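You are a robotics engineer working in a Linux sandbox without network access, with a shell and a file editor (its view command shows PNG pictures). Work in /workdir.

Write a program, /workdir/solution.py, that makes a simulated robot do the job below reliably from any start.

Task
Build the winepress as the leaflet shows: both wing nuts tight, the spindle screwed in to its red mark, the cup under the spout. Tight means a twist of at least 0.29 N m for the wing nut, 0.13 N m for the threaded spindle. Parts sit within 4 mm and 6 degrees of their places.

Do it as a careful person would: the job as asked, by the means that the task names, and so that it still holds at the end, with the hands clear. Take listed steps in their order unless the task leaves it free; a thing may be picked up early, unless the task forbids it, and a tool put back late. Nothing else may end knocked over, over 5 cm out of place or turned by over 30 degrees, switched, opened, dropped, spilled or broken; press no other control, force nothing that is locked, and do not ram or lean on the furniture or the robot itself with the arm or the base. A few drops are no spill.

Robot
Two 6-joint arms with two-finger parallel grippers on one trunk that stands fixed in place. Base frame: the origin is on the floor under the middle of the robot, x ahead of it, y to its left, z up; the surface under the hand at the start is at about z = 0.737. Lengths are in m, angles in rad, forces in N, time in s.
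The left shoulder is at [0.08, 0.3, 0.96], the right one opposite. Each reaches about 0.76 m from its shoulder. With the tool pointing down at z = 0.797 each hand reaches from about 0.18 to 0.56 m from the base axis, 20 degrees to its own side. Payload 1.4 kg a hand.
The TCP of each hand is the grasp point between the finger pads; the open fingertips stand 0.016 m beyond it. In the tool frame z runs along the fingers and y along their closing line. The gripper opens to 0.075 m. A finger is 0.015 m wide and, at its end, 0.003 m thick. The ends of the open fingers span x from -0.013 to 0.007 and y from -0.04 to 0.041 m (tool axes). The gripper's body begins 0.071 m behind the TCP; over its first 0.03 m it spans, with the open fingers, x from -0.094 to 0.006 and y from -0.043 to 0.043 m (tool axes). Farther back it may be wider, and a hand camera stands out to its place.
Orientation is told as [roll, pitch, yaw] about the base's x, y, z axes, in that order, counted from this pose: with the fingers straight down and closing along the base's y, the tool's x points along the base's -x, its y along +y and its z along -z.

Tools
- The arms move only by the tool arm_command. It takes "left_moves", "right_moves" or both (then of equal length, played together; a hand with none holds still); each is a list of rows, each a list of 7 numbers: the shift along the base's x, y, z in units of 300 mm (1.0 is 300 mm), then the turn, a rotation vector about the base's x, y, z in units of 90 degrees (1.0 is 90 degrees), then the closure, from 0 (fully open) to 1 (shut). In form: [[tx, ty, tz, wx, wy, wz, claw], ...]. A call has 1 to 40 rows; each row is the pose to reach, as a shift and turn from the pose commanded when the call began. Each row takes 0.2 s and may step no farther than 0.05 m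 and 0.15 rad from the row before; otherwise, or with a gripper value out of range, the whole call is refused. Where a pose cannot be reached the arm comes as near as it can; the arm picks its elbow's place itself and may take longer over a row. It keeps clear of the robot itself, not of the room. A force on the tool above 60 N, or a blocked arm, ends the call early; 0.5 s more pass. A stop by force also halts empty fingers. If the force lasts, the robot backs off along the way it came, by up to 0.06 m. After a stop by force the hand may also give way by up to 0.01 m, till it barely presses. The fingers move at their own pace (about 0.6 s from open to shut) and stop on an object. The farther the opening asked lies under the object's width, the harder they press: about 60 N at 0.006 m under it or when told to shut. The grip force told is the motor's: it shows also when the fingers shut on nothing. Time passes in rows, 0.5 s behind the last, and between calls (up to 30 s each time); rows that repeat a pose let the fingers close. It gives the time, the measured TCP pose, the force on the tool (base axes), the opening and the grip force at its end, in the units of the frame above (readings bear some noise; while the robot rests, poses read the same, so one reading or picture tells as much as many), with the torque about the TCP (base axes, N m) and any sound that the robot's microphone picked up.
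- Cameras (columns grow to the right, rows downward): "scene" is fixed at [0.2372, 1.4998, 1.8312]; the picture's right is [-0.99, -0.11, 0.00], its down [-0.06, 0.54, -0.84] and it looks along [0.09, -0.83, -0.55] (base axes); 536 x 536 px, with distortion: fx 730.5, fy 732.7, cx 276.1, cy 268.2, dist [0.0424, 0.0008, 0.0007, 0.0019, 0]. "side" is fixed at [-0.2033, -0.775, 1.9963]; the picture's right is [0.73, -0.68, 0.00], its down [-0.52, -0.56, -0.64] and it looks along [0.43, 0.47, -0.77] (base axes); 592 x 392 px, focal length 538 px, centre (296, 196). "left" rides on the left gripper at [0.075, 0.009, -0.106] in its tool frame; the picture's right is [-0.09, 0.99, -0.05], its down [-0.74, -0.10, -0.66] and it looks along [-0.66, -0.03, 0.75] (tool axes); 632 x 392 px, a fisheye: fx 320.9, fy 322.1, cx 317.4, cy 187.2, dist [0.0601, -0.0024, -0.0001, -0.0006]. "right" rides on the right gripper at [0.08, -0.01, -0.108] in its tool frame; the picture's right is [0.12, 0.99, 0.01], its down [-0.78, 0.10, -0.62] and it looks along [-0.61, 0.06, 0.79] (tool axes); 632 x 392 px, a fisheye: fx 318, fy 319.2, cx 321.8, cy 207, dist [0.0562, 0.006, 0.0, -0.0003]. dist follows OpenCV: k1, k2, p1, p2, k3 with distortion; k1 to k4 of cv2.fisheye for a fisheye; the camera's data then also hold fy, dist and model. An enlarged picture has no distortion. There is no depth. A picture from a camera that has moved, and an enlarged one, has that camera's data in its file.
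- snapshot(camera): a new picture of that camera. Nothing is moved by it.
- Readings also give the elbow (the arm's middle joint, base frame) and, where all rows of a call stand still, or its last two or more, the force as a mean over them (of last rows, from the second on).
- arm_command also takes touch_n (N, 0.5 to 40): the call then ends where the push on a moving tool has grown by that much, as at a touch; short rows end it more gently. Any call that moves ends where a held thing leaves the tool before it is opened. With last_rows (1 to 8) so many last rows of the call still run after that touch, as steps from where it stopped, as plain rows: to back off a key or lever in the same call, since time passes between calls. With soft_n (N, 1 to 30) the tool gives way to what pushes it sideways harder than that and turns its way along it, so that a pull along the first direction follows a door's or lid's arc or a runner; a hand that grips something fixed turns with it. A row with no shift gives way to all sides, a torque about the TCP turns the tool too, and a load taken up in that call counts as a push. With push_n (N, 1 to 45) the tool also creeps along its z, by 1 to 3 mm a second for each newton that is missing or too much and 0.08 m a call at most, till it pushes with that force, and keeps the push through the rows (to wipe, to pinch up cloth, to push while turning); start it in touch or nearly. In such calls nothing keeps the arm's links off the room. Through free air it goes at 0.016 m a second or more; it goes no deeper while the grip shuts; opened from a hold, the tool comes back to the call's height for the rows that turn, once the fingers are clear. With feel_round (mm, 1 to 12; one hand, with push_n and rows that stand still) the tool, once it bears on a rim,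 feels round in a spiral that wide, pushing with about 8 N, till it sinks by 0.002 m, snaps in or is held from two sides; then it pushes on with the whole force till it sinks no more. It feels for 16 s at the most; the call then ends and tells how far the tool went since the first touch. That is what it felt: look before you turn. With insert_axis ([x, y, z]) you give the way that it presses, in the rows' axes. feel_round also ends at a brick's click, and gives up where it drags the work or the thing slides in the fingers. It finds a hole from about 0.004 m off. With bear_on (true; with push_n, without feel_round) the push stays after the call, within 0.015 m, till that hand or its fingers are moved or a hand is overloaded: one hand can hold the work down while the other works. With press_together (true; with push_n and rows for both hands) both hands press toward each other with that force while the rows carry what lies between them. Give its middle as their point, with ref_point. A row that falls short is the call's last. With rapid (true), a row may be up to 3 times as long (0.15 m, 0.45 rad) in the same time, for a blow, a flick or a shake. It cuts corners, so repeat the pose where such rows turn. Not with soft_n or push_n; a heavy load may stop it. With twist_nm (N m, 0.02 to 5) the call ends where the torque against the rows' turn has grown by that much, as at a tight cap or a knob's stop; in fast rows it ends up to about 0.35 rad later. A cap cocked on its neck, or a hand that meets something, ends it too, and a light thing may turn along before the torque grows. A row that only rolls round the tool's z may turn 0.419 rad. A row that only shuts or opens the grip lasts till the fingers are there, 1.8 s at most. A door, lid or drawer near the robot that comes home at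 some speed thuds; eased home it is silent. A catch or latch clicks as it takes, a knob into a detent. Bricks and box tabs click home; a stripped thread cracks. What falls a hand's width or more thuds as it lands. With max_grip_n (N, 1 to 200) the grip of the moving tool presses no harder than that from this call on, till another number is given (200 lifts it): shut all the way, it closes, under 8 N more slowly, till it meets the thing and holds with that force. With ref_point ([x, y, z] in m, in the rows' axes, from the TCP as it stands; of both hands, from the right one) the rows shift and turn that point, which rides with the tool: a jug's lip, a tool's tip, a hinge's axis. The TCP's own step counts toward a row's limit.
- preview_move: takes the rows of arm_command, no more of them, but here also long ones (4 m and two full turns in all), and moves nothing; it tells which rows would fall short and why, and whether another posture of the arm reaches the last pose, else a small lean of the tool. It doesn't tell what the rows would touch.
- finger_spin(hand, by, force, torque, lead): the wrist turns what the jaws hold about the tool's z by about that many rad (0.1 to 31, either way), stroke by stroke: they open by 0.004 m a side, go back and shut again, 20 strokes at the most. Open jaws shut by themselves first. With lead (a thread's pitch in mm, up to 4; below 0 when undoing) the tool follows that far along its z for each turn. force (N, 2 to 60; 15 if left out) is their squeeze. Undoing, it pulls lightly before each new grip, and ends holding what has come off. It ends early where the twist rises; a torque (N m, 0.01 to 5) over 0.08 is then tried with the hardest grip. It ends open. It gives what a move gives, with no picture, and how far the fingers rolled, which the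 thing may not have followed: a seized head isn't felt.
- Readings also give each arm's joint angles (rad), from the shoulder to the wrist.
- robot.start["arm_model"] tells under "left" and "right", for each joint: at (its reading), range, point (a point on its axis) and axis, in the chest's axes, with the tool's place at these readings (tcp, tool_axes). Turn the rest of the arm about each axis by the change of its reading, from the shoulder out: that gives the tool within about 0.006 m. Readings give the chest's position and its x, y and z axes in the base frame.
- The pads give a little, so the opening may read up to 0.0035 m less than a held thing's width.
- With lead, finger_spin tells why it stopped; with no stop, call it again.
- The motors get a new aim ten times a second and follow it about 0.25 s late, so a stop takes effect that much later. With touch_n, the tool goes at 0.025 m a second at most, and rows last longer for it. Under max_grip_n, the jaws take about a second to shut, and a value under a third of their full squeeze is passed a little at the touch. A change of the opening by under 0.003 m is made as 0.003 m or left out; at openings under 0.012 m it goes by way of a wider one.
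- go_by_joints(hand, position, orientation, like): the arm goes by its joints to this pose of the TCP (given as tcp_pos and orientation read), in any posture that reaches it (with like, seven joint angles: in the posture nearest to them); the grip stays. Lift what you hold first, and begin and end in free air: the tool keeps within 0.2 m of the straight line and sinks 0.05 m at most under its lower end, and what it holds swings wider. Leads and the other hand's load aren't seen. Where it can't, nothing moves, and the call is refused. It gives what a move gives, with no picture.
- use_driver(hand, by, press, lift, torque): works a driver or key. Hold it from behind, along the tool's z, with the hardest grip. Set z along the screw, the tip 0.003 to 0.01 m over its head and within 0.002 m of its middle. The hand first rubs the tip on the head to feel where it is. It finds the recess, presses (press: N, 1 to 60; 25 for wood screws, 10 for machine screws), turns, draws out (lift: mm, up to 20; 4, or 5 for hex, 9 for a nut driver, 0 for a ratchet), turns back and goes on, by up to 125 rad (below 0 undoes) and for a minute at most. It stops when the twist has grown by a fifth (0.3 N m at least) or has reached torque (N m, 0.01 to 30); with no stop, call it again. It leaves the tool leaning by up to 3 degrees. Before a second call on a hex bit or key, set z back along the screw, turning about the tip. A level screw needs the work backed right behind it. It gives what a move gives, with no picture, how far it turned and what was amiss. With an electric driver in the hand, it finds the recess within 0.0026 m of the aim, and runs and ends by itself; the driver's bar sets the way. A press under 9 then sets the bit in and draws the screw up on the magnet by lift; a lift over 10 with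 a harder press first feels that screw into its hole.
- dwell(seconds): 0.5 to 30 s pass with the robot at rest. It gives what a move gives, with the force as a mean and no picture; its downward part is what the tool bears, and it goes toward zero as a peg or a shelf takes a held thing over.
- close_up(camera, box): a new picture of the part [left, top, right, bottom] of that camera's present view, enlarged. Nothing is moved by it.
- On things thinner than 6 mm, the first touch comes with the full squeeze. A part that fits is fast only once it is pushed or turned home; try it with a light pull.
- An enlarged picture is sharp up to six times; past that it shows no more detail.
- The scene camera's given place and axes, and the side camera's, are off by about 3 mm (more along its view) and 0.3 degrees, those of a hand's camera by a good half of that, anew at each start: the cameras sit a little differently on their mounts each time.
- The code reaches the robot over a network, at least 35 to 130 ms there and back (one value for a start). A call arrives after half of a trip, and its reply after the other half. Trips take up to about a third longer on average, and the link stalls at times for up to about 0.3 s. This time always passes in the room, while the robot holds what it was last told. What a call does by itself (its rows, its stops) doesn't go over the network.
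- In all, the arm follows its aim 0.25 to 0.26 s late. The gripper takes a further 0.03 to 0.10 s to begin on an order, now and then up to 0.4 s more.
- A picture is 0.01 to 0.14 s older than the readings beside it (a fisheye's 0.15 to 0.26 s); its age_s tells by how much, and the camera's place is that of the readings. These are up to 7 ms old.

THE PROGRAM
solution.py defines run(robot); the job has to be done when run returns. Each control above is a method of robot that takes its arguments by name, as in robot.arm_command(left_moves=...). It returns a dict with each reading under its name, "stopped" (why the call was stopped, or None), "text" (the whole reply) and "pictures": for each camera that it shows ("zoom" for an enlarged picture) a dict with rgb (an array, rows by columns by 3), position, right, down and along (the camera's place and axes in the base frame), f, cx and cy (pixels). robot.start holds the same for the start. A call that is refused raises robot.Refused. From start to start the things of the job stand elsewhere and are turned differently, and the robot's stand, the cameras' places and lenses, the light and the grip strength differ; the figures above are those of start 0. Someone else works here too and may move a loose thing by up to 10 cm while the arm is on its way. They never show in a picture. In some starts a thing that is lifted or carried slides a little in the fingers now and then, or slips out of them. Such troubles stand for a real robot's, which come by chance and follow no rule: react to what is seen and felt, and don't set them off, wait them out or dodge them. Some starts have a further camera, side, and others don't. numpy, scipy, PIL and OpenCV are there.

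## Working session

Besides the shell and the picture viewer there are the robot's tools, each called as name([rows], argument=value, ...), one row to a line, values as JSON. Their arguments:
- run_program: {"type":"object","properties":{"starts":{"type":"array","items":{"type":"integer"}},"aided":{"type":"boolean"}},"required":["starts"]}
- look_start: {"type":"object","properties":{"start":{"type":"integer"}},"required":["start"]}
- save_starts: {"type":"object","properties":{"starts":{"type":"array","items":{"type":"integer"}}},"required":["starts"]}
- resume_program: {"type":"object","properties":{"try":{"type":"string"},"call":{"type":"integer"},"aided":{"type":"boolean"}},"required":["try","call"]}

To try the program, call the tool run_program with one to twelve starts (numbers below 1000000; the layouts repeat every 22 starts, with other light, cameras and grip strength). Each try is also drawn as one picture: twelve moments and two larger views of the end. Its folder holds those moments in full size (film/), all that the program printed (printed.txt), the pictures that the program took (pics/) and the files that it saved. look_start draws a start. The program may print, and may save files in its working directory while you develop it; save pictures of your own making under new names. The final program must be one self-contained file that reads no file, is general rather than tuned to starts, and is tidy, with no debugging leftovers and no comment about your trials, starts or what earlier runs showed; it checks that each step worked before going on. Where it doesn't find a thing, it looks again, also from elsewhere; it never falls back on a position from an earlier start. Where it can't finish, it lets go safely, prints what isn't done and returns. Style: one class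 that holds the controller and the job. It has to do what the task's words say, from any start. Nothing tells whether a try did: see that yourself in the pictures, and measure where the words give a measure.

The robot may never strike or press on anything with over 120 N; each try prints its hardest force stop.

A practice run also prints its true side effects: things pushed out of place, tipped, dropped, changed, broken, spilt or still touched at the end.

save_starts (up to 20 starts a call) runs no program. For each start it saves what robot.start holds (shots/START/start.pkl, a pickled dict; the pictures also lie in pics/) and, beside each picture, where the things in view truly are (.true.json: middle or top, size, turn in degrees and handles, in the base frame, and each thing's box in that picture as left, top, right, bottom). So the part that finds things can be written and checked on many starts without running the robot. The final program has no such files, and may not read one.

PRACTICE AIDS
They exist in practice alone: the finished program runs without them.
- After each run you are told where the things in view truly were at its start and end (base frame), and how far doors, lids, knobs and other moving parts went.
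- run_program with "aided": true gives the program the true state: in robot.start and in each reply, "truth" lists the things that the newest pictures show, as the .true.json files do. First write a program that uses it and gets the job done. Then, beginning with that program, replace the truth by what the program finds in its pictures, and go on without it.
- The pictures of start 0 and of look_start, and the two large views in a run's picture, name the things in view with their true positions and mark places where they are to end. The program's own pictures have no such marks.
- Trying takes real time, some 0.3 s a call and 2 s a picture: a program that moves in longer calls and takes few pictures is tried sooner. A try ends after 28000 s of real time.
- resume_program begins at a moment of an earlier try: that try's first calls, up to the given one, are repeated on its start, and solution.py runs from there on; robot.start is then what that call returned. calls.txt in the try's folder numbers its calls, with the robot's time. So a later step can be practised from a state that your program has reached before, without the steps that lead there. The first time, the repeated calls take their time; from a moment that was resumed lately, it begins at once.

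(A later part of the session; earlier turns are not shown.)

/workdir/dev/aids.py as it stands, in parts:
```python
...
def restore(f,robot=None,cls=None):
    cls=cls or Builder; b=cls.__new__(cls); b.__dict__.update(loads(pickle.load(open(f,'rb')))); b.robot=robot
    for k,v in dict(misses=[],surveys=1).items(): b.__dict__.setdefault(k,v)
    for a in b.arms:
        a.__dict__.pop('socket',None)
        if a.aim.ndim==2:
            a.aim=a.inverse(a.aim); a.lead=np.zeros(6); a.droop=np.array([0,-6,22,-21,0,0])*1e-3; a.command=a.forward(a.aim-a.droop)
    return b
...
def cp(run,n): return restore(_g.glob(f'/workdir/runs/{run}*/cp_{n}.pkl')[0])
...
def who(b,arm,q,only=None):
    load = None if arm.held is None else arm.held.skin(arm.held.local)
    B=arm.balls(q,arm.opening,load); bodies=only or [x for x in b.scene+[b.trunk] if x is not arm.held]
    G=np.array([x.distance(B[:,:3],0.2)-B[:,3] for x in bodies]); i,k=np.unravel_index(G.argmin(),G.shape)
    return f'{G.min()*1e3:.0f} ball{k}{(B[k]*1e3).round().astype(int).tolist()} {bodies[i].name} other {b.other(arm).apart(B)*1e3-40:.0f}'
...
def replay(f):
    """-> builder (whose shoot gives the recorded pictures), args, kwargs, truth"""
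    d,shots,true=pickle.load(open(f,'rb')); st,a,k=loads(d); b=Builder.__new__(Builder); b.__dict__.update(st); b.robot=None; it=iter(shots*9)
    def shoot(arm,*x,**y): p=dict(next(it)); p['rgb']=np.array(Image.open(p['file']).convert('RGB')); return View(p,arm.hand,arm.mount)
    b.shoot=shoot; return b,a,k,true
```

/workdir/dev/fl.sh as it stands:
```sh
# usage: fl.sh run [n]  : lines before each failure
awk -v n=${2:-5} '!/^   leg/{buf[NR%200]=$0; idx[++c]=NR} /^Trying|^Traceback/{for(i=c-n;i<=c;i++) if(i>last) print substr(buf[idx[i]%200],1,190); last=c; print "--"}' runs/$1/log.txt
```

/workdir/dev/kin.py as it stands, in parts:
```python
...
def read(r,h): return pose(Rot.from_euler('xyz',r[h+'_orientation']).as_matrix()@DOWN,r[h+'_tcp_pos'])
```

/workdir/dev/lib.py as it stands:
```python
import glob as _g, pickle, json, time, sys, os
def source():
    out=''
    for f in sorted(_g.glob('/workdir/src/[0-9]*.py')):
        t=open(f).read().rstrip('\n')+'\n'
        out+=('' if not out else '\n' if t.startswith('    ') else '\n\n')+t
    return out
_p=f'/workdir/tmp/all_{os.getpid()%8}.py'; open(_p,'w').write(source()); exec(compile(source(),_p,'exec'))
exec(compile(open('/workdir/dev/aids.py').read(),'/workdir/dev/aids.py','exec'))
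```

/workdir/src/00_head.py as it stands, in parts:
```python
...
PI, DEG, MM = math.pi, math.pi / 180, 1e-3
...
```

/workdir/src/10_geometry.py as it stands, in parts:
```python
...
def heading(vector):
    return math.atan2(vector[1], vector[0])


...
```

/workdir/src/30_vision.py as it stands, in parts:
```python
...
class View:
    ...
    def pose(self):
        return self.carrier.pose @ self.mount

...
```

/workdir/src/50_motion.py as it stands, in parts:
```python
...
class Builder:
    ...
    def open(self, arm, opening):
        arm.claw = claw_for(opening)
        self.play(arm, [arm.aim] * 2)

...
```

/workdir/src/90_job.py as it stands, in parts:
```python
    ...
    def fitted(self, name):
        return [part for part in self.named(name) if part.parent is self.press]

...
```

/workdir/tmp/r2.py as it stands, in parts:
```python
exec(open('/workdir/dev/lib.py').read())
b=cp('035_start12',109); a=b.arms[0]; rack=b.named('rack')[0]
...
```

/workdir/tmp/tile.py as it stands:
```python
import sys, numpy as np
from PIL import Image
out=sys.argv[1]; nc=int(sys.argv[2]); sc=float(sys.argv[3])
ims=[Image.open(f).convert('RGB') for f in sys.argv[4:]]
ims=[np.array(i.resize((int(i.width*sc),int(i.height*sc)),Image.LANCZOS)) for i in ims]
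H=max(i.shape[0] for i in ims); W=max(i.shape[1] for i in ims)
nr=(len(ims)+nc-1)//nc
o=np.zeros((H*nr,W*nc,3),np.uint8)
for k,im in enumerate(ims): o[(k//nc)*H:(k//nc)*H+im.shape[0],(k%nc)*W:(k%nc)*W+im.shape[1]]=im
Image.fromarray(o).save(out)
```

run_program(starts=[13,34,33,5], aided=true)

```text
start 13: the program ran to its end; ended at 1028 s after 754 calls; force stops 0; side effects: none; picture: runs/037_start13/film.png
truly, at the start (base frame, m): slotted foot ring middle [0.658, -0.249, 0.75], turned 41.0 degrees; beech stave middle [0.344, 0.292, 0.783], turned -180.0 degrees; beech stave middle [0.344, 0.248, 0.783], turned -180.0 degrees; beech stave middle [0.344, 0.204, 0.783], turned -180.0 degrees; beech stave middle [0.345, 0.161, 0.783], turned -180.0 degrees; beech stave middle [0.345, 0.117, 0.783], turned -180.0 degrees; beech stave middle [0.402, 0.292, 0.783], turned -180.0 degrees; beech stave middle [0.402, 0.248, 0.783], turned -180.0 degrees; beech stave middle [0.403, 0.205, 0.783], turned -180.0 degrees; beech stave middle [0.403, 0.161, 0.783], turned -3.0 degrees; beech stave middle [0.403, 0.117, 0.783], turned -180.0 degrees; grooved top ring middle [0.592, 0.184, 0.749], turned -30.0 degrees; pressing plate middle [0.546, 0.364, 0.77], turned 73.0 degrees; cross beam middle [0.459, -0.326, 0.753], turned -115.0 degrees; juice cup middle [0.3, -0.005, 0.762], turned -94.0 degrees; wing nut middle [0.313, -0.228, 0.748], turned -15.0 degrees
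truly, at the end (base frame, m): slotted foot ring middle [0.508, -0.042, 0.81], turned 87.0 degrees; beech stave middle [0.463, -0.072, 0.841], turned 123.0 degrees; beech stave middle [0.664, 0.066, 0.746], turned 168.0 degrees; beech stave middle [0.345, 0.204, 0.783], turned 180.0 degrees; beech stave middle [0.494, 0.011, 0.841], turned -164.0 degrees; beech stave middle [0.562, -0.045, 0.841], turned 87.0 degrees; beech stave middle [0.554, -0.012, 0.841], turned 123.0 degrees; beech stave middle [0.528, 0.009, 0.841], turned 159.0 degrees; beech stave middle [0.489, -0.093, 0.841], turned 159.0 degrees; beech stave middle [0.523, -0.094, 0.841], turned 15.0 degrees; beech stave middle [0.55, -0.076, 0.841], turned -129.0 degrees; grooved top ring middle [0.592, 0.184, 0.749], turned -30.0 degrees; pressing plate middle [0.546, 0.364, 0.77], turned 73.0 degrees; cross beam middle [0.459, -0.326, 0.753], turned -115.0 degrees; juice cup middle [0.3, -0.005, 0.762], turned -94.0 degrees; wing nut middle [0.313, -0.228, 0.748], turned -15.0 degrees
last: set stave 8 @665 stave 9: the stave does not go into its place. @702 stave 9: no way to take the stave to its place. @728 stave 9: no way to take the stave to its place. @754 stave 9: no way to take the stave to its place. real 1635

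start 34: the program ran to its end; ended at 1180 s after 891 calls; force stops 0; side effects: the hand isn't clear of winepress spindle; picture: runs/037_start34/film.png
truly, at the start (base frame, m): slotted foot ring middle [0.525, 0.188, 0.754], turned 144.0 degrees; beech stave middle [0.287, 0.385, 0.788], turned -15.0 degrees; beech stave middle [0.275, 0.343, 0.788], turned 163.0 degrees; beech stave middle [0.262, 0.301, 0.788], turned 163.0 degrees; beech stave middle [0.25, 0.259, 0.788], turned 163.0 degrees; beech stave middle [0.237, 0.217, 0.788], turned 163.0 degrees; beech stave middle [0.344, 0.369, 0.788], turned 163.0 degrees; beech stave middle [0.331, 0.326, 0.788], turned 166.0 degrees; beech stave middle [0.319, 0.284, 0.788], turned 163.0 degrees; beech stave middle [0.306, 0.242, 0.788], turned 163.0 degrees; beech stave middle [0.294, 0.2, 0.788], turned 163.0 degrees; grooved top ring middle [0.655, -0.172, 0.753], turned -92.0 degrees; pressing plate middle [0.483, 0.38, 0.775], turned -4.0 degrees; cross beam middle [0.429, -0.283, 0.757], turned -53.0 degrees; juice cup middle [0.275, -0.17, 0.766], turned -134.0 degrees; wing nut middle [0.25, -0.393, 0.752], turned 88.0 degrees
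truly, at the end (base frame, m): slotted foot ring middle [0.456, -0.036, 0.815], turned 92.0 degrees; beech stave middle [0.441, -0.089, 0.846], turned -16.0 degrees; beech stave middle [0.412, -0.069, 0.846], turned 128.0 degrees; beech stave middle [0.438, 0.016, 0.846], turned 19.0 degrees; beech stave middle [0.411, -0.005, 0.846], turned 56.0 degrees; beech stave middle [0.401, -0.038, 0.846], turned 92.0 degrees; beech stave middle [0.511, -0.034, 0.846], turned 92.0 degrees; beech stave middle [0.501, -0.067, 0.846], turned 56.0 degrees; beech stave middle [0.499, -0.003, 0.846], turned 128.0 degrees; beech stave middle [0.471, 0.017, 0.846], turned 164.0 degrees; beech stave middle [0.474, -0.087, 0.846], turned -161.0 degrees; grooved top ring middle [0.456, -0.035, 0.881], turned -15.0 degrees; pressing plate middle [0.458, -0.037, 0.835], turned -63.0 degrees; cross beam middle [0.456, -0.035, 0.94], turned -88.0 degrees; juice cup middle [0.275, -0.17, 0.766], turned -134.0 degrees; wing nut middle [0.25, -0.393, 0.752], turned 88.0 degrees
last: set the beam @299 stave 5: the stave is not where it was. @822 ten the left wing nut: the right arm was stopped on its way. @852 ten the left wing nut: the wing nut is not seen from nearby. @891 ten the left wing nut: the wing nut is not properly between the fingers. real 1766

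start 33: the program ran to its end; ended at 1109 s after 798 calls; force stops 0; side effects: the hand isn't clear of winepress nut0; picture: runs/037_start33/film.png
truly, at the start (base frame, m): slotted foot ring middle [0.686, -0.266, 0.756], turned 14.0 degrees; beech stave middle [0.329, 0.3, 0.79], turned -174.0 degrees; beech stave middle [0.334, 0.256, 0.79], turned -174.0 degrees; beech stave middle [0.338, 0.211, 0.79], turned 6.0 degrees; beech stave middle [0.343, 0.167, 0.79], turned -174.0 degrees; beech stave middle [0.348, 0.123, 0.79], turned -174.0 degrees; beech stave middle [0.388, 0.306, 0.79], turned -174.0 degrees; beech stave middle [0.393, 0.262, 0.79], turned -174.0 degrees; beech stave middle [0.397, 0.217, 0.79], turned -174.0 degrees; beech stave middle [0.402, 0.173, 0.79], turned -174.0 degrees; beech stave middle [0.406, 0.129, 0.79], turned -174.0 degrees; grooved top ring middle [0.587, 0.188, 0.755], turned -30.0 degrees; pressing plate middle [0.513, 0.397, 0.776], turned -95.0 degrees; cross beam middle [0.611, -0.477, 0.759], turned -166.0 degrees; juice cup middle [0.317, -0.001, 0.768], turned 72.0 degrees; wing nut middle [0.352, -0.11, 0.754], turned -83.0 degrees
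truly, at the end (base frame, m): slotted foot ring middle [0.538, -0.08, 0.817], turned 94.0 degrees; beech stave middle [0.483, -0.084, 0.849], turned 94.0 degrees; beech stave middle [0.491, -0.051, 0.849], turned 59.0 degrees; beech stave middle [0.496, -0.116, 0.849], turned -50.0 degrees; beech stave middle [0.581, -0.045, 0.849], turned 130.0 degrees; beech stave middle [0.594, -0.076, 0.849], turned 94.0 degrees; beech stave middle [0.517, -0.029, 0.849], turned -158.0 degrees; beech stave middle [0.525, -0.135, 0.849], turned 167.0 degrees; beech stave middle [0.552, -0.027, 0.849], turned 165.0 degrees; beech stave middle [0.559, -0.131, 0.849], turned -158.0 degrees; beech stave middle [0.586, -0.109, 0.849], turned -122.0 degrees; grooved top ring middle [0.539, -0.08, 0.884], turned -37.0 degrees; pressing plate middle [0.538, -0.08, 0.838], turned -155.0 degrees; cross beam middle [0.539, -0.079, 0.943], turned -86.0 degrees; juice cup middle [0.317, -0.001, 0.768], turned 72.0 degrees; wing nut middle [0.368, -0.13, 0.754], turned -99.0 degrees
last: set the beam @29 the foot ring: the foot ring is not where it was. @88 the foot ring: the foot ring slipped out of the fingers. @660 the plate: the plate slipped out of the fingers. @798 ten the left wing nut: the wing nut is not properly between the fingers. real 1624

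start 5: the program ran to its end; ended at 2073 s after 1444 calls; force stops 2, the hardest at 67 N; side effects: none; picture: runs/037_start5/film.png
truly, at the start (base frame, m): slotted foot ring middle [0.649, 0.254, 0.739], turned 109.0 degrees; beech stave middle [0.438, 0.356, 0.774], turned -166.0 degrees; beech stave middle [0.449, 0.312, 0.774], turned -166.0 degrees; beech stave middle [0.46, 0.268, 0.774], turned -166.0 degrees; beech stave middle [0.471, 0.224, 0.774], turned -166.0 degrees; beech stave middle [0.481, 0.18, 0.774], turned -166.0 degrees; beech stave middle [0.497, 0.371, 0.774], turned -166.0 degrees; beech stave middle [0.508, 0.327, 0.774], turned -166.0 degrees; beech stave middle [0.519, 0.282, 0.774], turned -164.0 degrees; beech stave middle [0.529, 0.238, 0.774], turned -166.0 degrees; beech stave middle [0.54, 0.194, 0.774], turned -166.0 degrees; grooved top ring middle [0.58, -0.244, 0.738], turned 120.0 degrees; pressing plate middle [0.578, 0.479, 0.761], turned -42.0 degrees; cross beam middle [0.613, -0.385, 0.743], turned 18.0 degrees; juice cup middle [0.333, -0.107, 0.752], turned 146.0 degrees; wing nut middle [0.325, 0.063, 0.737], turned -149.0 degrees
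truly, at the end (base frame, m): slotted foot ring middle [0.544, 0.005, 0.802], turned 90.0 degrees; beech stave middle [0.487, 0.005, 0.835], turned 89.0 degrees; beech stave middle [0.498, -0.029, 0.835], turned 126.0 degrees; beech stave middle [0.6, 0.004, 0.835], turned -90.0 degrees; beech stave middle [0.527, 0.058, 0.835], turned -163.0 degrees; beech stave middle [0.498, 0.038, 0.835], turned -126.0 degrees; beech stave middle [0.561, 0.059, 0.835], turned 161.0 degrees; beech stave middle [0.59, 0.038, 0.835], turned -54.0 degrees; beech stave middle [0.59, -0.028, 0.835], turned -126.0 degrees; beech stave middle [0.562, -0.049, 0.835], turned -161.0 degrees; beech stave middle [0.527, -0.049, 0.835], turned 162.0 degrees; grooved top ring middle [0.544, 0.005, 0.871], turned 157.0 degrees; pressing plate middle [0.546, 0.003, 0.823], turned -94.0 degrees; cross beam middle [0.544, 0.005, 0.931], turned 90.0 degrees; juice cup middle [0.333, -0.107, 0.752], turned 146.0 degrees; wing nut middle [0.543, -0.089, 0.945], turned 157.0 degrees
last: tighten the right wing nut @842 ten the left wing nut: the left arm was stopped on its way. @937 ten the left wing nut: the left arm was stopped on its way. @981 ten the left wing nut: the left arm was stopped on its way. @1444 w in the spindle: the spindle is not seen from nearby. real 2883
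```

```bash
cd /workdir; for s in 13 34 33 5; do echo "== $s"; bash dev/fl.sh 037_start$s 3 | grep -v '^--\|^top ring\|^block' | cut -c1-170; done
```

```text
== 13
  look659 l[-0.8 -1.0 2.9|0.4 0.0 0.2] stav 0.49[0.0 -0.2 0.1|-0.1 -0.1 0.1] foot 0.57[0.2 -0.1 -0.0|-0.0 -0.0 0.0] pres 0.61
line up [-1.7 -14.6 17.6|-1.8 0.6 0.5]
seek [3.4 14.6 3.7|3.0 -0.7 0.2] [ 1.8 -1.9 -0.1]
Trying to set stave 9: the stave does not go into its place.
  look669 l[-2.0 0.4 0.3|-0.1 -0.4 -0.0] stav 0.57[1.2 0.1 -1.2|-0.1 -2.0 0.2] pres 0.44
  [674 heard: thud, thud]
Trying to set stave 9: no way to take the stave to its place.
## FAIL: call 702 t=921.7
Trying to set stave 9: no way to take the stave to its place.
## FAIL: call 728 t=974.7
Trying to set stave 9: no way to take the stave to its place.
== 34
## set stave 4 real 597: call 294 t=380.8
plan stave 1.4 right 90 38 0; -;
  look299 r[2.1 -0.9 1.5|0.2 0.3 -0.2] stav 0.20[0.3 -0.0 0.0|0.3 3.0 0.0] rack 0.35[-2.7 1.8 0.0|-0.1 0.1 -3.2] pres 0.00 stav 0.36 stav 0.46 stav 0.39 stav 0.48 stav 0.
Trying to set stave 5: the stave is not where it was.
  look819 l[0.3 0.4 -0.2|-0.1 0.1 -0.1] wing 0.61[-0.2 -0.0 0.9|2.1 0.5 0.2] foot 0.19 beam 0.59 pres 0.57
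thread -76 -0.1 [ 4.1 -1.1 -4.6]
  [822 right hand out of reach, approached as far as the arm can: row 1 (row 1: the arm can't take that pose from this posture; short by 0.0 m and 0.07 rad)]
Trying to tighten the left wing nut: the right arm was stopped on its way.
## FAIL: call 822 t=1048.6
Trying to tighten the left wing nut: the wing nut is not seen from nearby.
  look885 r[-0.0 -0.0 0.0|-0.0 -0.0 -0.0] wing 0.68[-0.3 0.7 -1.4|0.0 -0.2 -0.1] pres 0.00
  look887 r[-0.2 -0.3 -0.1|0.1 -0.0 -0.0] wing 0.78[-1.5 0.3 -0.7|0.0 -0.0 -0.0] pres 0.00
closed 32.0 40.7 [-1.5 1.5 -1.8|-0.5 -0.3 -0.0]
Trying to tighten the left wing nut: the wing nut is not properly between the fingers.
== 33
full rack 1.37 0 [0.367, 0.215, 0.784]; leaflet 0.62 0 [0.814, 0.244, 0.882]; foot ring 1.33 0 [0.683, -0.267, 0.753]; top ring 1.57 0 [0.586, 0.189, 0.752]; beam 1.36 0 
plan foot ring -; 2.1 right 144 38 0;
  look29 r[0.5 0.5 0.3|0.0 0.2 0.3] foot 0.09[-0.7 0.3 0.0|-0.0 0.0 -0.2] pres 0.58
Trying to set the foot ring: the foot ring is not where it was.
  look83 r[0.6 0.9 -0.1|-0.0 0.0 0.1] foot 0.50[0.0 0.1 -0.0|0.1 0.0 -0.1] pres 0.56
closed 22.3 22.1 [-0.5 -0.0 -1.0|0.1 0.1 -0.0]
  [88 stopped in row 6 (right hand): the held thing left the tool; =m]
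Trying to set the foot ring: the foot ring slipped out of the fingers.
in hand [-1.9 -0.1 -0.7|-0.3 1.5 0.3]
  [660 stopped in row 4 (left hand): the held thing left the tool; =m]
travel: the plate slipped out of the fingers
Trying to set the plate: the plate slipped out of the fingers.
  look792 l[0.0 -3.4 5.3|0.5 -0.4 -0.2] wing 0.54[3.9 0.4 -2.9|0.0 -0.1 -0.0] pres 0.64
  look794 l[0.0 -0.4 1.4|0.1 0.1 0.2] wing 0.50[0.3 -0.0 -0.1|0.0 0.2 0.0] pres 0.65
closed 31.3 41.2 [-1.2 -1.8 -2.0|0.4 -1.2 0.1]
Trying to tighten the left wing nut: the wing nut is not properly between the fingers.
== 5
stroke 3.7 41.1 -98 [5 9]
  look840 l[-1.3 -3.6 -2.0|0.8 -0.2 0.7] wing 0.68[-0.0 0.0 0.1|-0.0 -0.0 3.8] foot 0.00 beam 0.54 pres 0.59
  [842 stopped in row 5 (left hand): the force on the tool passed its limit at 64 N (the readings are from after the stop); =m]
Trying to tighten the left wing nut: the left arm was stopped on its way.
stroke 2.0 40.7 -106 [ 7 10  7]
  look933 l[-0.8 -1.2 -0.3|0.2 -0.1 0.1] wing 0.68[0.0 -0.0 0.0|0.0 0.0 -1.8] foot 0.53 beam 0.54 pres 0.59
  [937 stopped in row 5 (left hand): the force on the tool passed its limit at 67 N (the readings are from after the stop); =m]
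Trying to tighten the left wing nut: the left arm was stopped on its way.
  look974 l[0.3 -2.9 0.9|0.7 0.0 0.8] wing 0.27[-0.0 0.0 0.3|-0.0 -0.0 13.1] foot 0.53 beam 0.59 pres 0.58
  look974 l[-0.5 0.0 1.0|0.1 -0.0 0.1] wing 0.27[-0.0 0.0 0.2|-0.0 -0.0 0.6] foot 0.54 beam 0.60 pres 0.58
  [981 stopped in row 2 (left hand): the held thing left the tool; =m]
Trying to tighten the left wing nut: the left arm was stopped on its way.
closed 11.2 20.2 [-0.0 -0.8 -7.8|0.1 0.3 -0.1]
in hand [-0.3 -0.9 -7.4|0.1 0.1 -0.1]
  look1435 r[0.0 0.0 0.0|0.0 0.0 0.0] pres 0.00
Trying to screw in the spindle: the spindle is not seen from nearby.
```

```bash
cd /workdir && sed -n '/set stave 8 real/,/FAIL/p' runs/037_start13/log.txt | cut -c1-140 | head -34; echo; sed -n '/set the beam real/,/tighten the right wing nut real/p' runs/037_start5/log.txt | grep -v '   leg\|  look\|^block' | cut -c1-110 | awk '/^stroke/{printf "%s; ", substr($0,8); next} {print}' | sed 's/  */ /g'
```

```text
## set stave 8 real 981: call 499 t=638.8
plan stave 2.2 left 0 0 0; -;
   leg [-1.39  0.33  0.43]
  look502 l[-0.4 -1.4 -1.5|0.2 -0.3 0.4] stav 0.61[0.0 -0.3 -0.0|0.0 0.0 -0.4] rack 0.67[1.0 -1.1 -0.1|0.0 0.0 -0.9] pres 0.59 stav 0.61
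  look504 l[-0.6 -0.1 -0.8|0.1 -0.2 -0.2] stav 0.61[-0.0 0.0 -0.0|-0.1 -0.1 0.2] rack 0.69[0.7 -0.6 -0.1|0.1 0.0 -0.1] pres 0.57 stav 0.65
closed 8.7 9.8 [1.0 0.7 -0.3|0.2 0.0 0.4]
  look508 l[0.0 0.0 0.0|0.0 0.0 0.0] stav 0.58[-0.1 -0.4 -0.3|0.1 -0.1 -0.5]
in hand [1.0 0.0 0.1|0.0 -0.2 0.5]
   leg [-11.58  10.7   -2.5 ]
   leg [-13.29  13.2    4.5 ]
  look512 l[-2.0 -0.3 0.0|0.1 -0.3 0.1] stav 0.33[0.6 -0.1 -0.8|-0.0 0.2 0.3] foot 0.35[-0.1 0.3 0.0|0.0 0.0 -0.2] pres 0.34
  look512 l[-10.6 -6.7 -1.6|-0.1 0.3 -0.0] stav 0.56[-3.4 0.3 0.9|0.1 2.2 0.1] foot 0.57[0.3 -0.2 -0.0|-0.0 -0.0 -0.0] pres 0.65
line up [-11.7 -14.5 -0.8|-3.5 -2.0 -1.0]
  look518 l[-0.8 2.1 -6.5|-0.9 0.3 0.0] stav 0.40[0.8 0.0 0.6|0.1 -0.4 -0.0] foot 0.53[0.1 1.2 -0.0|-0.0 -0.0 0.1] pres 0.60
line up [1.3 -21.1 23.7|-2.9 -0.9 -0.1]
  look524 l[1.7 -1.4 3.7|0.4 0.2 -0.2] stav 0.35[0.7 -2.2 0.3|-1.4 -0.5 -0.8] foot 0.55[-0.1 -0.1 -0.0|-0.0 -0.0 0.1] pres 0.61
  look524 l[-0.4 -0.3 1.0|-0.0 -0.1 -0.0] stav 0.43[-0.2 -0.1 -0.2|-0.2 0.3 -0.5] foot 0.55[-0.1 0.2 0.0|0.0 0.0 -0.1] pres 0.62
line up [-6.7 -18.9 20.6|-1.5 1.9 1.3]
  look530 l[-0.1 0.3 -0.1|-0.0 -0.0 0.1] stav 0.54[1.5 1.7 0.7|1.2 -1.6 0.5] foot 0.53[0.1 0.1 0.0|-0.0 0.0 -0.0] pres 0.66
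line up [-3.2 -24.6 -25.6|-6.2 1.9 -0.4]
  look536 l[-0.9 -0.3 0.2|0.1 -0.1 0.1] stav 0.52[-0.3 0.4 0.2|0.2 0.1 0.6] foot 0.57[-0.1 0.0 0.0|0.0 0.0 -0.0] pres 0.63
line up [-1.4 -14.4 7.6|-2.5 0.2 0.4]
  look542 l[-0.1 0.2 -0.1|-0.1 0.1 0.0] stav 0.51[-0.3 0.2 0.2|0.2 0.1 0.2] foot 0.56[0.0 -0.0 -0.0|0.0 0.0 0.0] pres 0.63
line up [-0.4 -14.7 14.2|-2.4 -0.1 -0.3]
seek [2.3 22.5 14.8|5.1 -0.1 -0.8] [ 1.8 -1.1 -1.8]
  look550 l[-1.2 0.7 -2.6|-0.3 -0.1 0.1] stav 0.49[-2.1 0.2 -0.3|0.2 1.8 0.3] foot 0.54[-0.0 0.0 -0.0|0.0 -0.0 0.0] pres 0.63
line up [0.4 -14.9 21.5|-2.0 -2.3 0.8]
  look556 l[-3.3 0.4 -1.7|-0.2 -1.0 -0.1] stav 0.41[0.6 1.3 -0.2|0.5 -0.2 0.2] foot 0.44[-0.0 0.2 0.0|0.0 0.0 -0.0] pres 0.51
line up [-0.5 -18.0 34.6|-2.1 0.0 -1.8]
  look562 l[1.3 1.2 -5.5|-0.7 0.5 -0.4] stav 0.41[0.7 -0.9 0.0|-0.2 -0.4 0.4] foot 0.46[-0.1 0.5 0.0|0.0 0.0 0.0] pres 0.56
line up [2.7 -22.7 28.9|-2.9 -0.3 1.9]
  look568 l[0.9 -0.5 -3.6|-0.1 0.4 -0.2] stav 0.38[0.4 -0.8 0.4|-0.6 -0.2 -0.3] foot 0.47[-0.7 0.2 0.0|0.0 0.0 -0.2] pres 0.56
  look568 l[2.1 0.9 -4.1|-0.0 0.1 0.0] stav 0.46[0.3 -0.8 0.6|-0.6 -0.5 -0.4] foot 0.51[0.8 -0.7 -0.1|-0.0 -0.0 0.1] pres 0.54
line up [1.7 -23.7 24.2|-2.4 0.1 -2.0]

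## set the beam real 1380: call 694 t=892.1
wing nut 1.44 0 [0.334, -0.241, 0.735]; plan wing nut 3.1 right 90 88 0; -;
closed 41.1 42.1 [0.2 -0.1 0.3|-0.3 -0.2 0.2]
in hand [-0.5 0.1 2.2|-0.4 -1.1 0.3]
line up [1.1 0.7 -6.5|0.3 -0.2 -0.3]
line up [0.2 -0.4 -0.1|-0.2 0.3 -0.2]
seek [-0.6 0.8 -5.0|0.2 -0.2 0.3] [-3.2 -1.8 1.9]
seat [-0.1 0.7 1.5|0.9 -0.5 0.3]
thread -70 0.9 [3.4 4.5 0.7]
seat [2.6 0.0 0.4|3.3 -2.4 -69.3]
sweep left 62 -88 42
6.8 41.1 -63 [ 8 11]; 7.1 15.4 -82 [8 9]; 5.9 41.1 -99 [4 8]; 5.7 16.9 -99 [7 7]; 5.3 41.4 -99 [ 7 11]; 5.6 16.5 -87 [4 9]; 4.7 41.1 -98 [ 7 10]; 4.8 16.5 -88 [8 7]; 4.2 41.1 -102 [7 6]; 4.3 16.5 -87 [5 5]; 3.7 41.1 -98 [5 9]; [842 stopped in row 5 (left hand): the force on the tool passed its limit at 64 N (the readings are from aft
Trying to tighten the left wing nut: the left arm was stopped on its way.
## FAIL: call 842 t=1112.8
3.8 17.2 -100 [ 4 10]; 3.1 41.4 -92 [2 8]; 3.1 16.5 -86 [8 6]; 2.1 41.1 -99 [1 8]; 2.3 5.5 -83 [-10 21]; 2.0 40.7 -106 [ 7 10 7]; [937 stopped in row 5 (left hand): the force on the tool passed its limit at 67 N (the readings are from aft
Trying to tighten the left wing nut: the left arm was stopped on its way.
## FAIL: call 937 t=1283.8
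 [981 stopped in row 2 (left hand): the held thing left the tool; =m]
Trying to tighten the left wing nut: the left arm was stopped on its way.
## FAIL: call 981 t=1366.4
 [982 stopped in row 5 (left hand): the held thing left the tool; =m]
travel: the left arm was stopped on its way
-2.0 15.8 -66 [4 9 6 8 6 4]; 0.1 30.6 -104 [ 8 5 6 10 5 4 8 11 9]; 0.9 15.8 -54 [ 2 10 5 8 10]; 0.3 41.1 -96 [ 6 10 5 5 4 5 9 6]; 0.1 4.4 -83 [14 11 -1 3 1 8 9]; -0.1 41.4 -101 [ 8 7 5 7 5 10 13 27 35]; -0.9 19.6 -28 [-5 55]; ## tighten the left wing nut real 2246: call 1109 t=1573.2
wing nut 1.46 0 [0.322, 0.062, 0.735]; plan wing nut 2.5 right 90 96 0; -;
closed 41.1 42.1 [0.0 0.3 -0.1|-0.1 -0.4 0.2]
in hand [0.5 -0.2 1.3|-0.0 -2.1 0.6]
line up [0.6 -6.1 -5.8|0.2 -1.3 -0.5]
line up [0.1 0.9 1.0|0.4 0.2 -0.4]
line up [-0.9 0.3 1.4|0.6 -0.2 -0.0]
line up [-1.0 -0.2 -0.4|0.4 0.1 0.2]
seek [0.4 0.3 -2.4|0.4 -0.3 -0.2] [-1.4 -1.1 1.4]
seek [-0.3 0.3 -2.0|1.3 -0.3 0.1] [0.8 0.5 0.6]
seek [-0.8 -0.8 -5.7|0.6 -0.1 0.3] [-5. -4.1 0.3]
seat [-0.3 -0.8 0.0|1.3 -0.1 0.2]
thread -81 -0.2 [-0.6 4.6 -6.9]
seat [-2.1 -0.7 -0.9|3.6 -2.6 -83.0]
sweep right 70 -41 89
7.0 15.6 -92 [ 5 11]; 6.9 41.1 -105 [8 3 7]; 6.6 15.4 -89 [5 5]; 6.3 41.1 -107 [10 7 2]; 5.6 16.1 -90 [7 2]; 5.8 41.1 -104 [ 3 4 10]; 5.3 15.6 -89 [6 5]; 5.1 41.1 -104 [4 6 8]; 4.3 15.8 -91 [7 5]; 4.1 41.1 -101 [4 5]; 3.7 16.5 -90 [ 7 10]; 3.4 41.1 -100 [11 6]; 3.5 15.8 -88 [4 8]; 3.0 41.1 -107 [2 3 7]; 2.8 15.4 -87 [5 8]; 2.1 41.1 -107 [6 5 6]; 1.5 16.5 -88 [ 4 5 8 3 8 6 -1]; 1.4 41.1 -104 [4 1 4 2 6 7 6 5]; 0.6 16.5 -89 [ 6 5 2 6 8 6 10]; 0.7 41.1 -98 [ 7 8 5 2 4 7 10]; -0.3 16.5 -91 [ 2 7 4 9 10 5 4]; 0.0 41.1 -94 [ 7 2 10 6 11 7 8]; -0.8 16.5 -72 [ 2 7 18 44 50 41 42 46 47 48 55]; ## tighten the right wing nut real 2833: call 1419 t=2024.5
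```

```bash
cd /workdir && cat > tmp/r1.py <<'E'
exec(open('/workdir/dev/lib.py').read())
b,a,k,t=replay('/workdir/runs/037_start13/rec/inspect512.pkl'); A=a[0]
print(A.joints,A.aim,A.droop,A.errors[6:12],who(b,A,A.joints),who(b,A,A.aim))
for n in (842,937):
    b=cp('037_start5',n); A=b.arms[0]; nut=b.fitted('wing nut')[0]
    print(A.joints,A.opening,A.force,'hand-nut',(A.hand.at-nut.at)*1e3,'az',heading(A.hand.pose[:3,2])/DEG,'nut',heading(nut.pose[:3,0])/DEG,who(b,A,A.joints))
E
python3 tmp/r1.py; sed -n '/^sweep left/,/FAIL/p' runs/037_start5/log.txt | grep look | head -14| cut -c1-100; python3 tmp/tile.py tmp/m1.png 2 0.5 runs/037_start5/look840.jpg runs/037_start5/look933.jpg runs/037_start5/look974.jpg $(ls runs/037_start5/look91[0-9].jpg | head -1); sed -n '834,844p;930,938p' runs/037_start5/calls.txt | tr '\n' ';'
```

```text
[-0.79  1.13  0.44  1.39 -0.04  1.45] [-0.79  1.14  0.4   1.46 -0.04  1.46] [ 0.   -0.02  0.07 -0.13  0.01  0.  ] [ 0.01  0.01 -0.02  0.14  0.04  0.  ] 4 ball98[472, -29, 816, 0] foot ring other 129 6 ball89[479, -1, 819, 0] foot ring other 130
[-0.6   0.34  1.83  0.06 -0.63 -0.43] 0.0568 [-16.1   1.7  13.8] hand-nut [-26.8   -5.58  11.64] az 9.03477377204844 nut 13.77461531750386 2 ball7[528, 63, 932, 2] beam other 44
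[-0.42  0.23  2.01 -0.16 -0.1  -0.08] 0.0086 [-15.1   4.9  12.5] hand-nut [-21.95  13.58  10.24] az -17.35568331370731 nut 170.24334687838854 -3 ball27[521, 101, 950, 3] wing nut other 401
  look740 l[2.1 0.2 1.6|0.1 0.2 -0.0] wing 0.56[0.0 -0.0 -0.4|0.0 -0.0 -0.4] foot 0.00 beam 0.60 pre
  look744 l[1.4 -2.6 0.9|0.5 0.1 0.4] wing 0.59[0.0 -0.0 -0.0|-0.0 0.0 -8.3] foot 0.00 beam 0.62 pre
  look752 l[1.6 -3.2 0.4|0.6 0.1 0.3] wing 0.49[-0.0 0.0 0.5|-0.0 0.0 8.6] foot 0.00 beam 0.67 pres 
  look761 l[-0.1 -3.3 -0.4|0.7 -0.0 0.1] wing 0.55[-0.0 -0.0 -0.9|0.0 -0.0 10.5] foot 0.00 beam 0.64
  look770 l[-0.7 -3.7 0.0|0.8 -0.2 -0.1] wing 0.64[-0.0 0.0 0.2|-0.0 -0.1 7.7] foot 0.00 beam 0.67 p
  look779 l[0.3 -3.5 -0.1|0.7 0.0 0.1] wing 0.58[-0.0 -0.0 -0.1|0.0 0.0 -2.6] foot 0.00 beam 0.65 pr
  look787 l[1.1 -2.8 0.5|0.5 0.1 0.1] wing 0.69[0.0 0.0 0.6|0.0 0.0 7.8] foot 0.00 beam 0.66 pres 0.
  look796 l[0.3 -1.2 -0.1|0.2 0.0 0.0] wing 0.59[-0.0 -0.0 -0.6|0.0 -0.0 -1.4] foot 0.00 beam 0.66 p
  look804 l[-0.3 -2.7 0.4|0.5 -0.2 -0.0] wing 0.63[-0.0 -0.0 0.5|0.0 -0.0 11.5] foot 0.00 beam 0.67 
  look813 l[0.3 -2.7 -0.5|0.6 0.1 0.2] wing 0.55[0.0 0.0 -0.3|-0.0 0.0 -2.4] foot 0.00 beam 0.65 pre
  look822 l[0.2 -2.9 -0.2|0.7 0.0 0.3] wing 0.47[0.0 -0.0 0.5|0.0 0.0 7.2] foot 0.00 beam 0.65 pres 
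  look831 l[0.7 -2.2 -0.7|0.5 0.1 0.4] wing 0.55[0.0 0.0 -0.4|-0.0 0.0 7.5] foot 0.00 beam 0.57 pres
  look840 l[-1.3 -3.6 -2.0|0.8 -0.2 0.7] wing 0.68[-0.0 0.0 0.1|-0.0 -0.0 3.8] foot 0.00 beam 0.54 p
834 1099.8 s arm_command;835 1102.0 s arm_command;836 1104.5 s arm_command;837 1105.7 s arm_command;838 1109.3 s arm_command;839 1109.4 s close_up;840 1109.6 s close_up;841 1111.4 s arm_command;842 1112.8 s arm_command;843 1117.9 s arm_command;844 1122.2 s arm_command;930 1269.7 s arm_command;931 1272.9 s arm_command;932 1273.0 s close_up;933 1273.1 s close_up;934 1274.8 s arm_command;935 1276.2 s arm_command;936 1282.0 s arm_command;937 1283.8 s arm_command;938 1284.9 s arm_command;
```

View /workdir/tmp/m1.png

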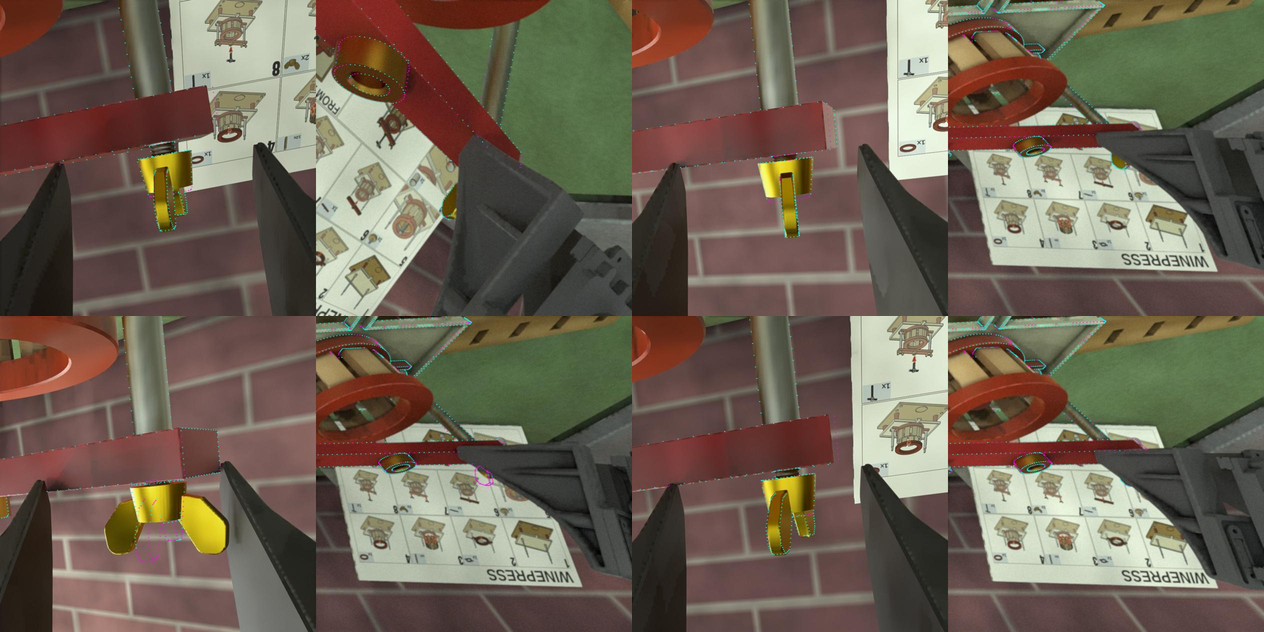

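```bash
cd /workdir && cat > tmp/r1.py <<'E'
exec(open('/workdir/dev/lib.py').read())
b=cp('037_start34',822); A=b.arms[1]; print(A.joints,A.errors[6:12])
for s in (13,34,33,5):
    D=[]
    for f in _g.glob(f'/workdir/runs/037_start{s}/cp_*.pkl'):
        b=restore(f); D+=[a.droop for a in b.arms]
    print(s,np.percentile(D,[3,50,97],axis=0).T.ravel().__mul__(1e3).round().astype(int).tolist())
E
python3 tmp/r1.py; python3 tmp/tile.py tmp/m1.png 2 1 runs/037_start34/look887.jpg runs/037_start33/look794.jpg runs/037_start34/look299.jpg runs/037_start5/look1435.jpg; sed -n '/set the beam real/,$p' runs/037_start34/log.txt | grep -v '  look\|   leg\|line up' | cut -c1-250;  tail -12 runs/037_start33/log.txt | grep -v '  look' | cut -c1-150; tail -14 runs/037_start5/log.txt | cut -c1-150
```

```text
[1.05 1.04 0.61 1.44 1.29 1.57] [-0.   -0.    0.    0.01 -0.01 -0.08]
13 [-5, -1, 2, -26, -6, 12, 8, 22, 728, -7316, -20, -6, -5, -3, 2, -4, 1, 13]
34 [-19, 0, 5, -22, -7, 12, 3, 22, 35, -26, -16, 7, -3, 3, 8, -20, -2, 5]
33 [-6, -1, 2, -14, -1, 9, -7, 4, 33, -24, -4, 24, -11, -2, 6, -3, 0, 9]
5 [-9, 0, 9, -20, -4, 10, 2, 18, 36, -24, -17, 91, -4, 1, 43, -6, 1, 35]
## set the beam real 1488: call 762 t=959.9
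wing nut 1.29 0 [0.586, -0.385, 0.748]; plan wing nut -; 4.3 right 90 112 0;
closed 39.4 40.7 [-1.4 0.6 -1.9|-0.1 -0.2 -0.0]
in hand [0.3 -0.0 -2.6|0.1 -0.1 0.4]
wing nut 1.34 0 [0.394, -0.437, 0.749]; plan wing nut 2.1 right 90 80 0; -;
closed 39.4 40.7 [-1.9 1.8 -1.1|-0.0 -1.2 -0.0]
in hand [1.6 0.0 0.2|-0.6 -6.2 1.1]
seek [-0.5 -0.1 -5.6|-0.0 -0.1 0.5] [0.2 1.5 0.6]
seat [0.1 0.3 0.3|1.1 -0.1 0.4]
thread -76 -0.1 [ 4.1 -1.1 -4.6]
  [822 right hand out of reach, approached as far as the arm can: row 1 (row 1: the arm can't take that pose from this posture; short by 0.0 m and 0.07 rad)]
Trying to tighten the left wing nut: the right arm was stopped on its way.
## FAIL: call 822 t=1048.6
Trying to tighten the left wing nut: the wing nut is not seen from nearby.
## FAIL: call 852 t=1109.4
wing nut 0.98 0.64 [0.331, -0.485, 0.749]; plan wing nut 4.5 right 90 88 0; 4.0 right 90 120 0;
closed 32.0 40.7 [-1.5 1.5 -1.8|-0.5 -0.3 -0.0]
Trying to tighten the left wing nut: the wing nut is not properly between the fingers.
## FAIL: call 891 t=1180.0
## set the beam real 1597: call 783 t=1081.5
   leg [-7.71 -3.73 -1.22]
   leg [-5.08 -2.22 -0.21]
wing nut 1.33 0 [0.35, -0.109, 0.751]; plan wing nut 2.4 left 90 72 0; -;
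   leg [1.21 2.43 1.98]
   leg [ 0.6  -1.9  -0.97]
   leg [-0.7   0.7   1.43]
closed 31.3 41.2 [-1.2 -1.8 -2.0|0.4 -1.2 0.1]
Trying to tighten the left wing nut: the wing nut is not properly between the fingers.
## FAIL: call 798 t=1108.7
   leg [-2.55 -0.46 -1.26]
spindle 0.93 0.73 [0.343, -0.448, 0.737]; plan spindle -; 3.1 right 0 0 0;
   leg [ 0.13 -2.89 -1.89]
  look1426 r[-0.0 0.4 -0.2|-0.1 -0.0 0.0] spin 0.53[-0.4 -0.0 -0.3|-0.0 0.6 0.0] pres 0.00
  look1428 r[0.0 0.5 -0.5|-0.1 0.0 -0.0] spin 0.54[0.3 -0.0 -1.2|-0.1 -0.1 -0.0] pres 0.00
closed 11.2 20.2 [-0.0 -0.8 -7.8|0.1 0.3 -0.1]
in hand [-0.3 -0.9 -7.4|0.1 0.1 -0.1]
   leg [-1.92  1.5   0.65]
   leg [-2.42  0.6  -0.25]
  look1435 r[0.0 0.0 0.0|0.0 0.0 0.0] pres 0.00
   leg [1.6  1.13 0.54]
   leg [2.04 0.33 0.  ]
Trying to screw in the spindle: the spindle is not seen from nearby.
## FAIL: call 1444 t=2072.8
```

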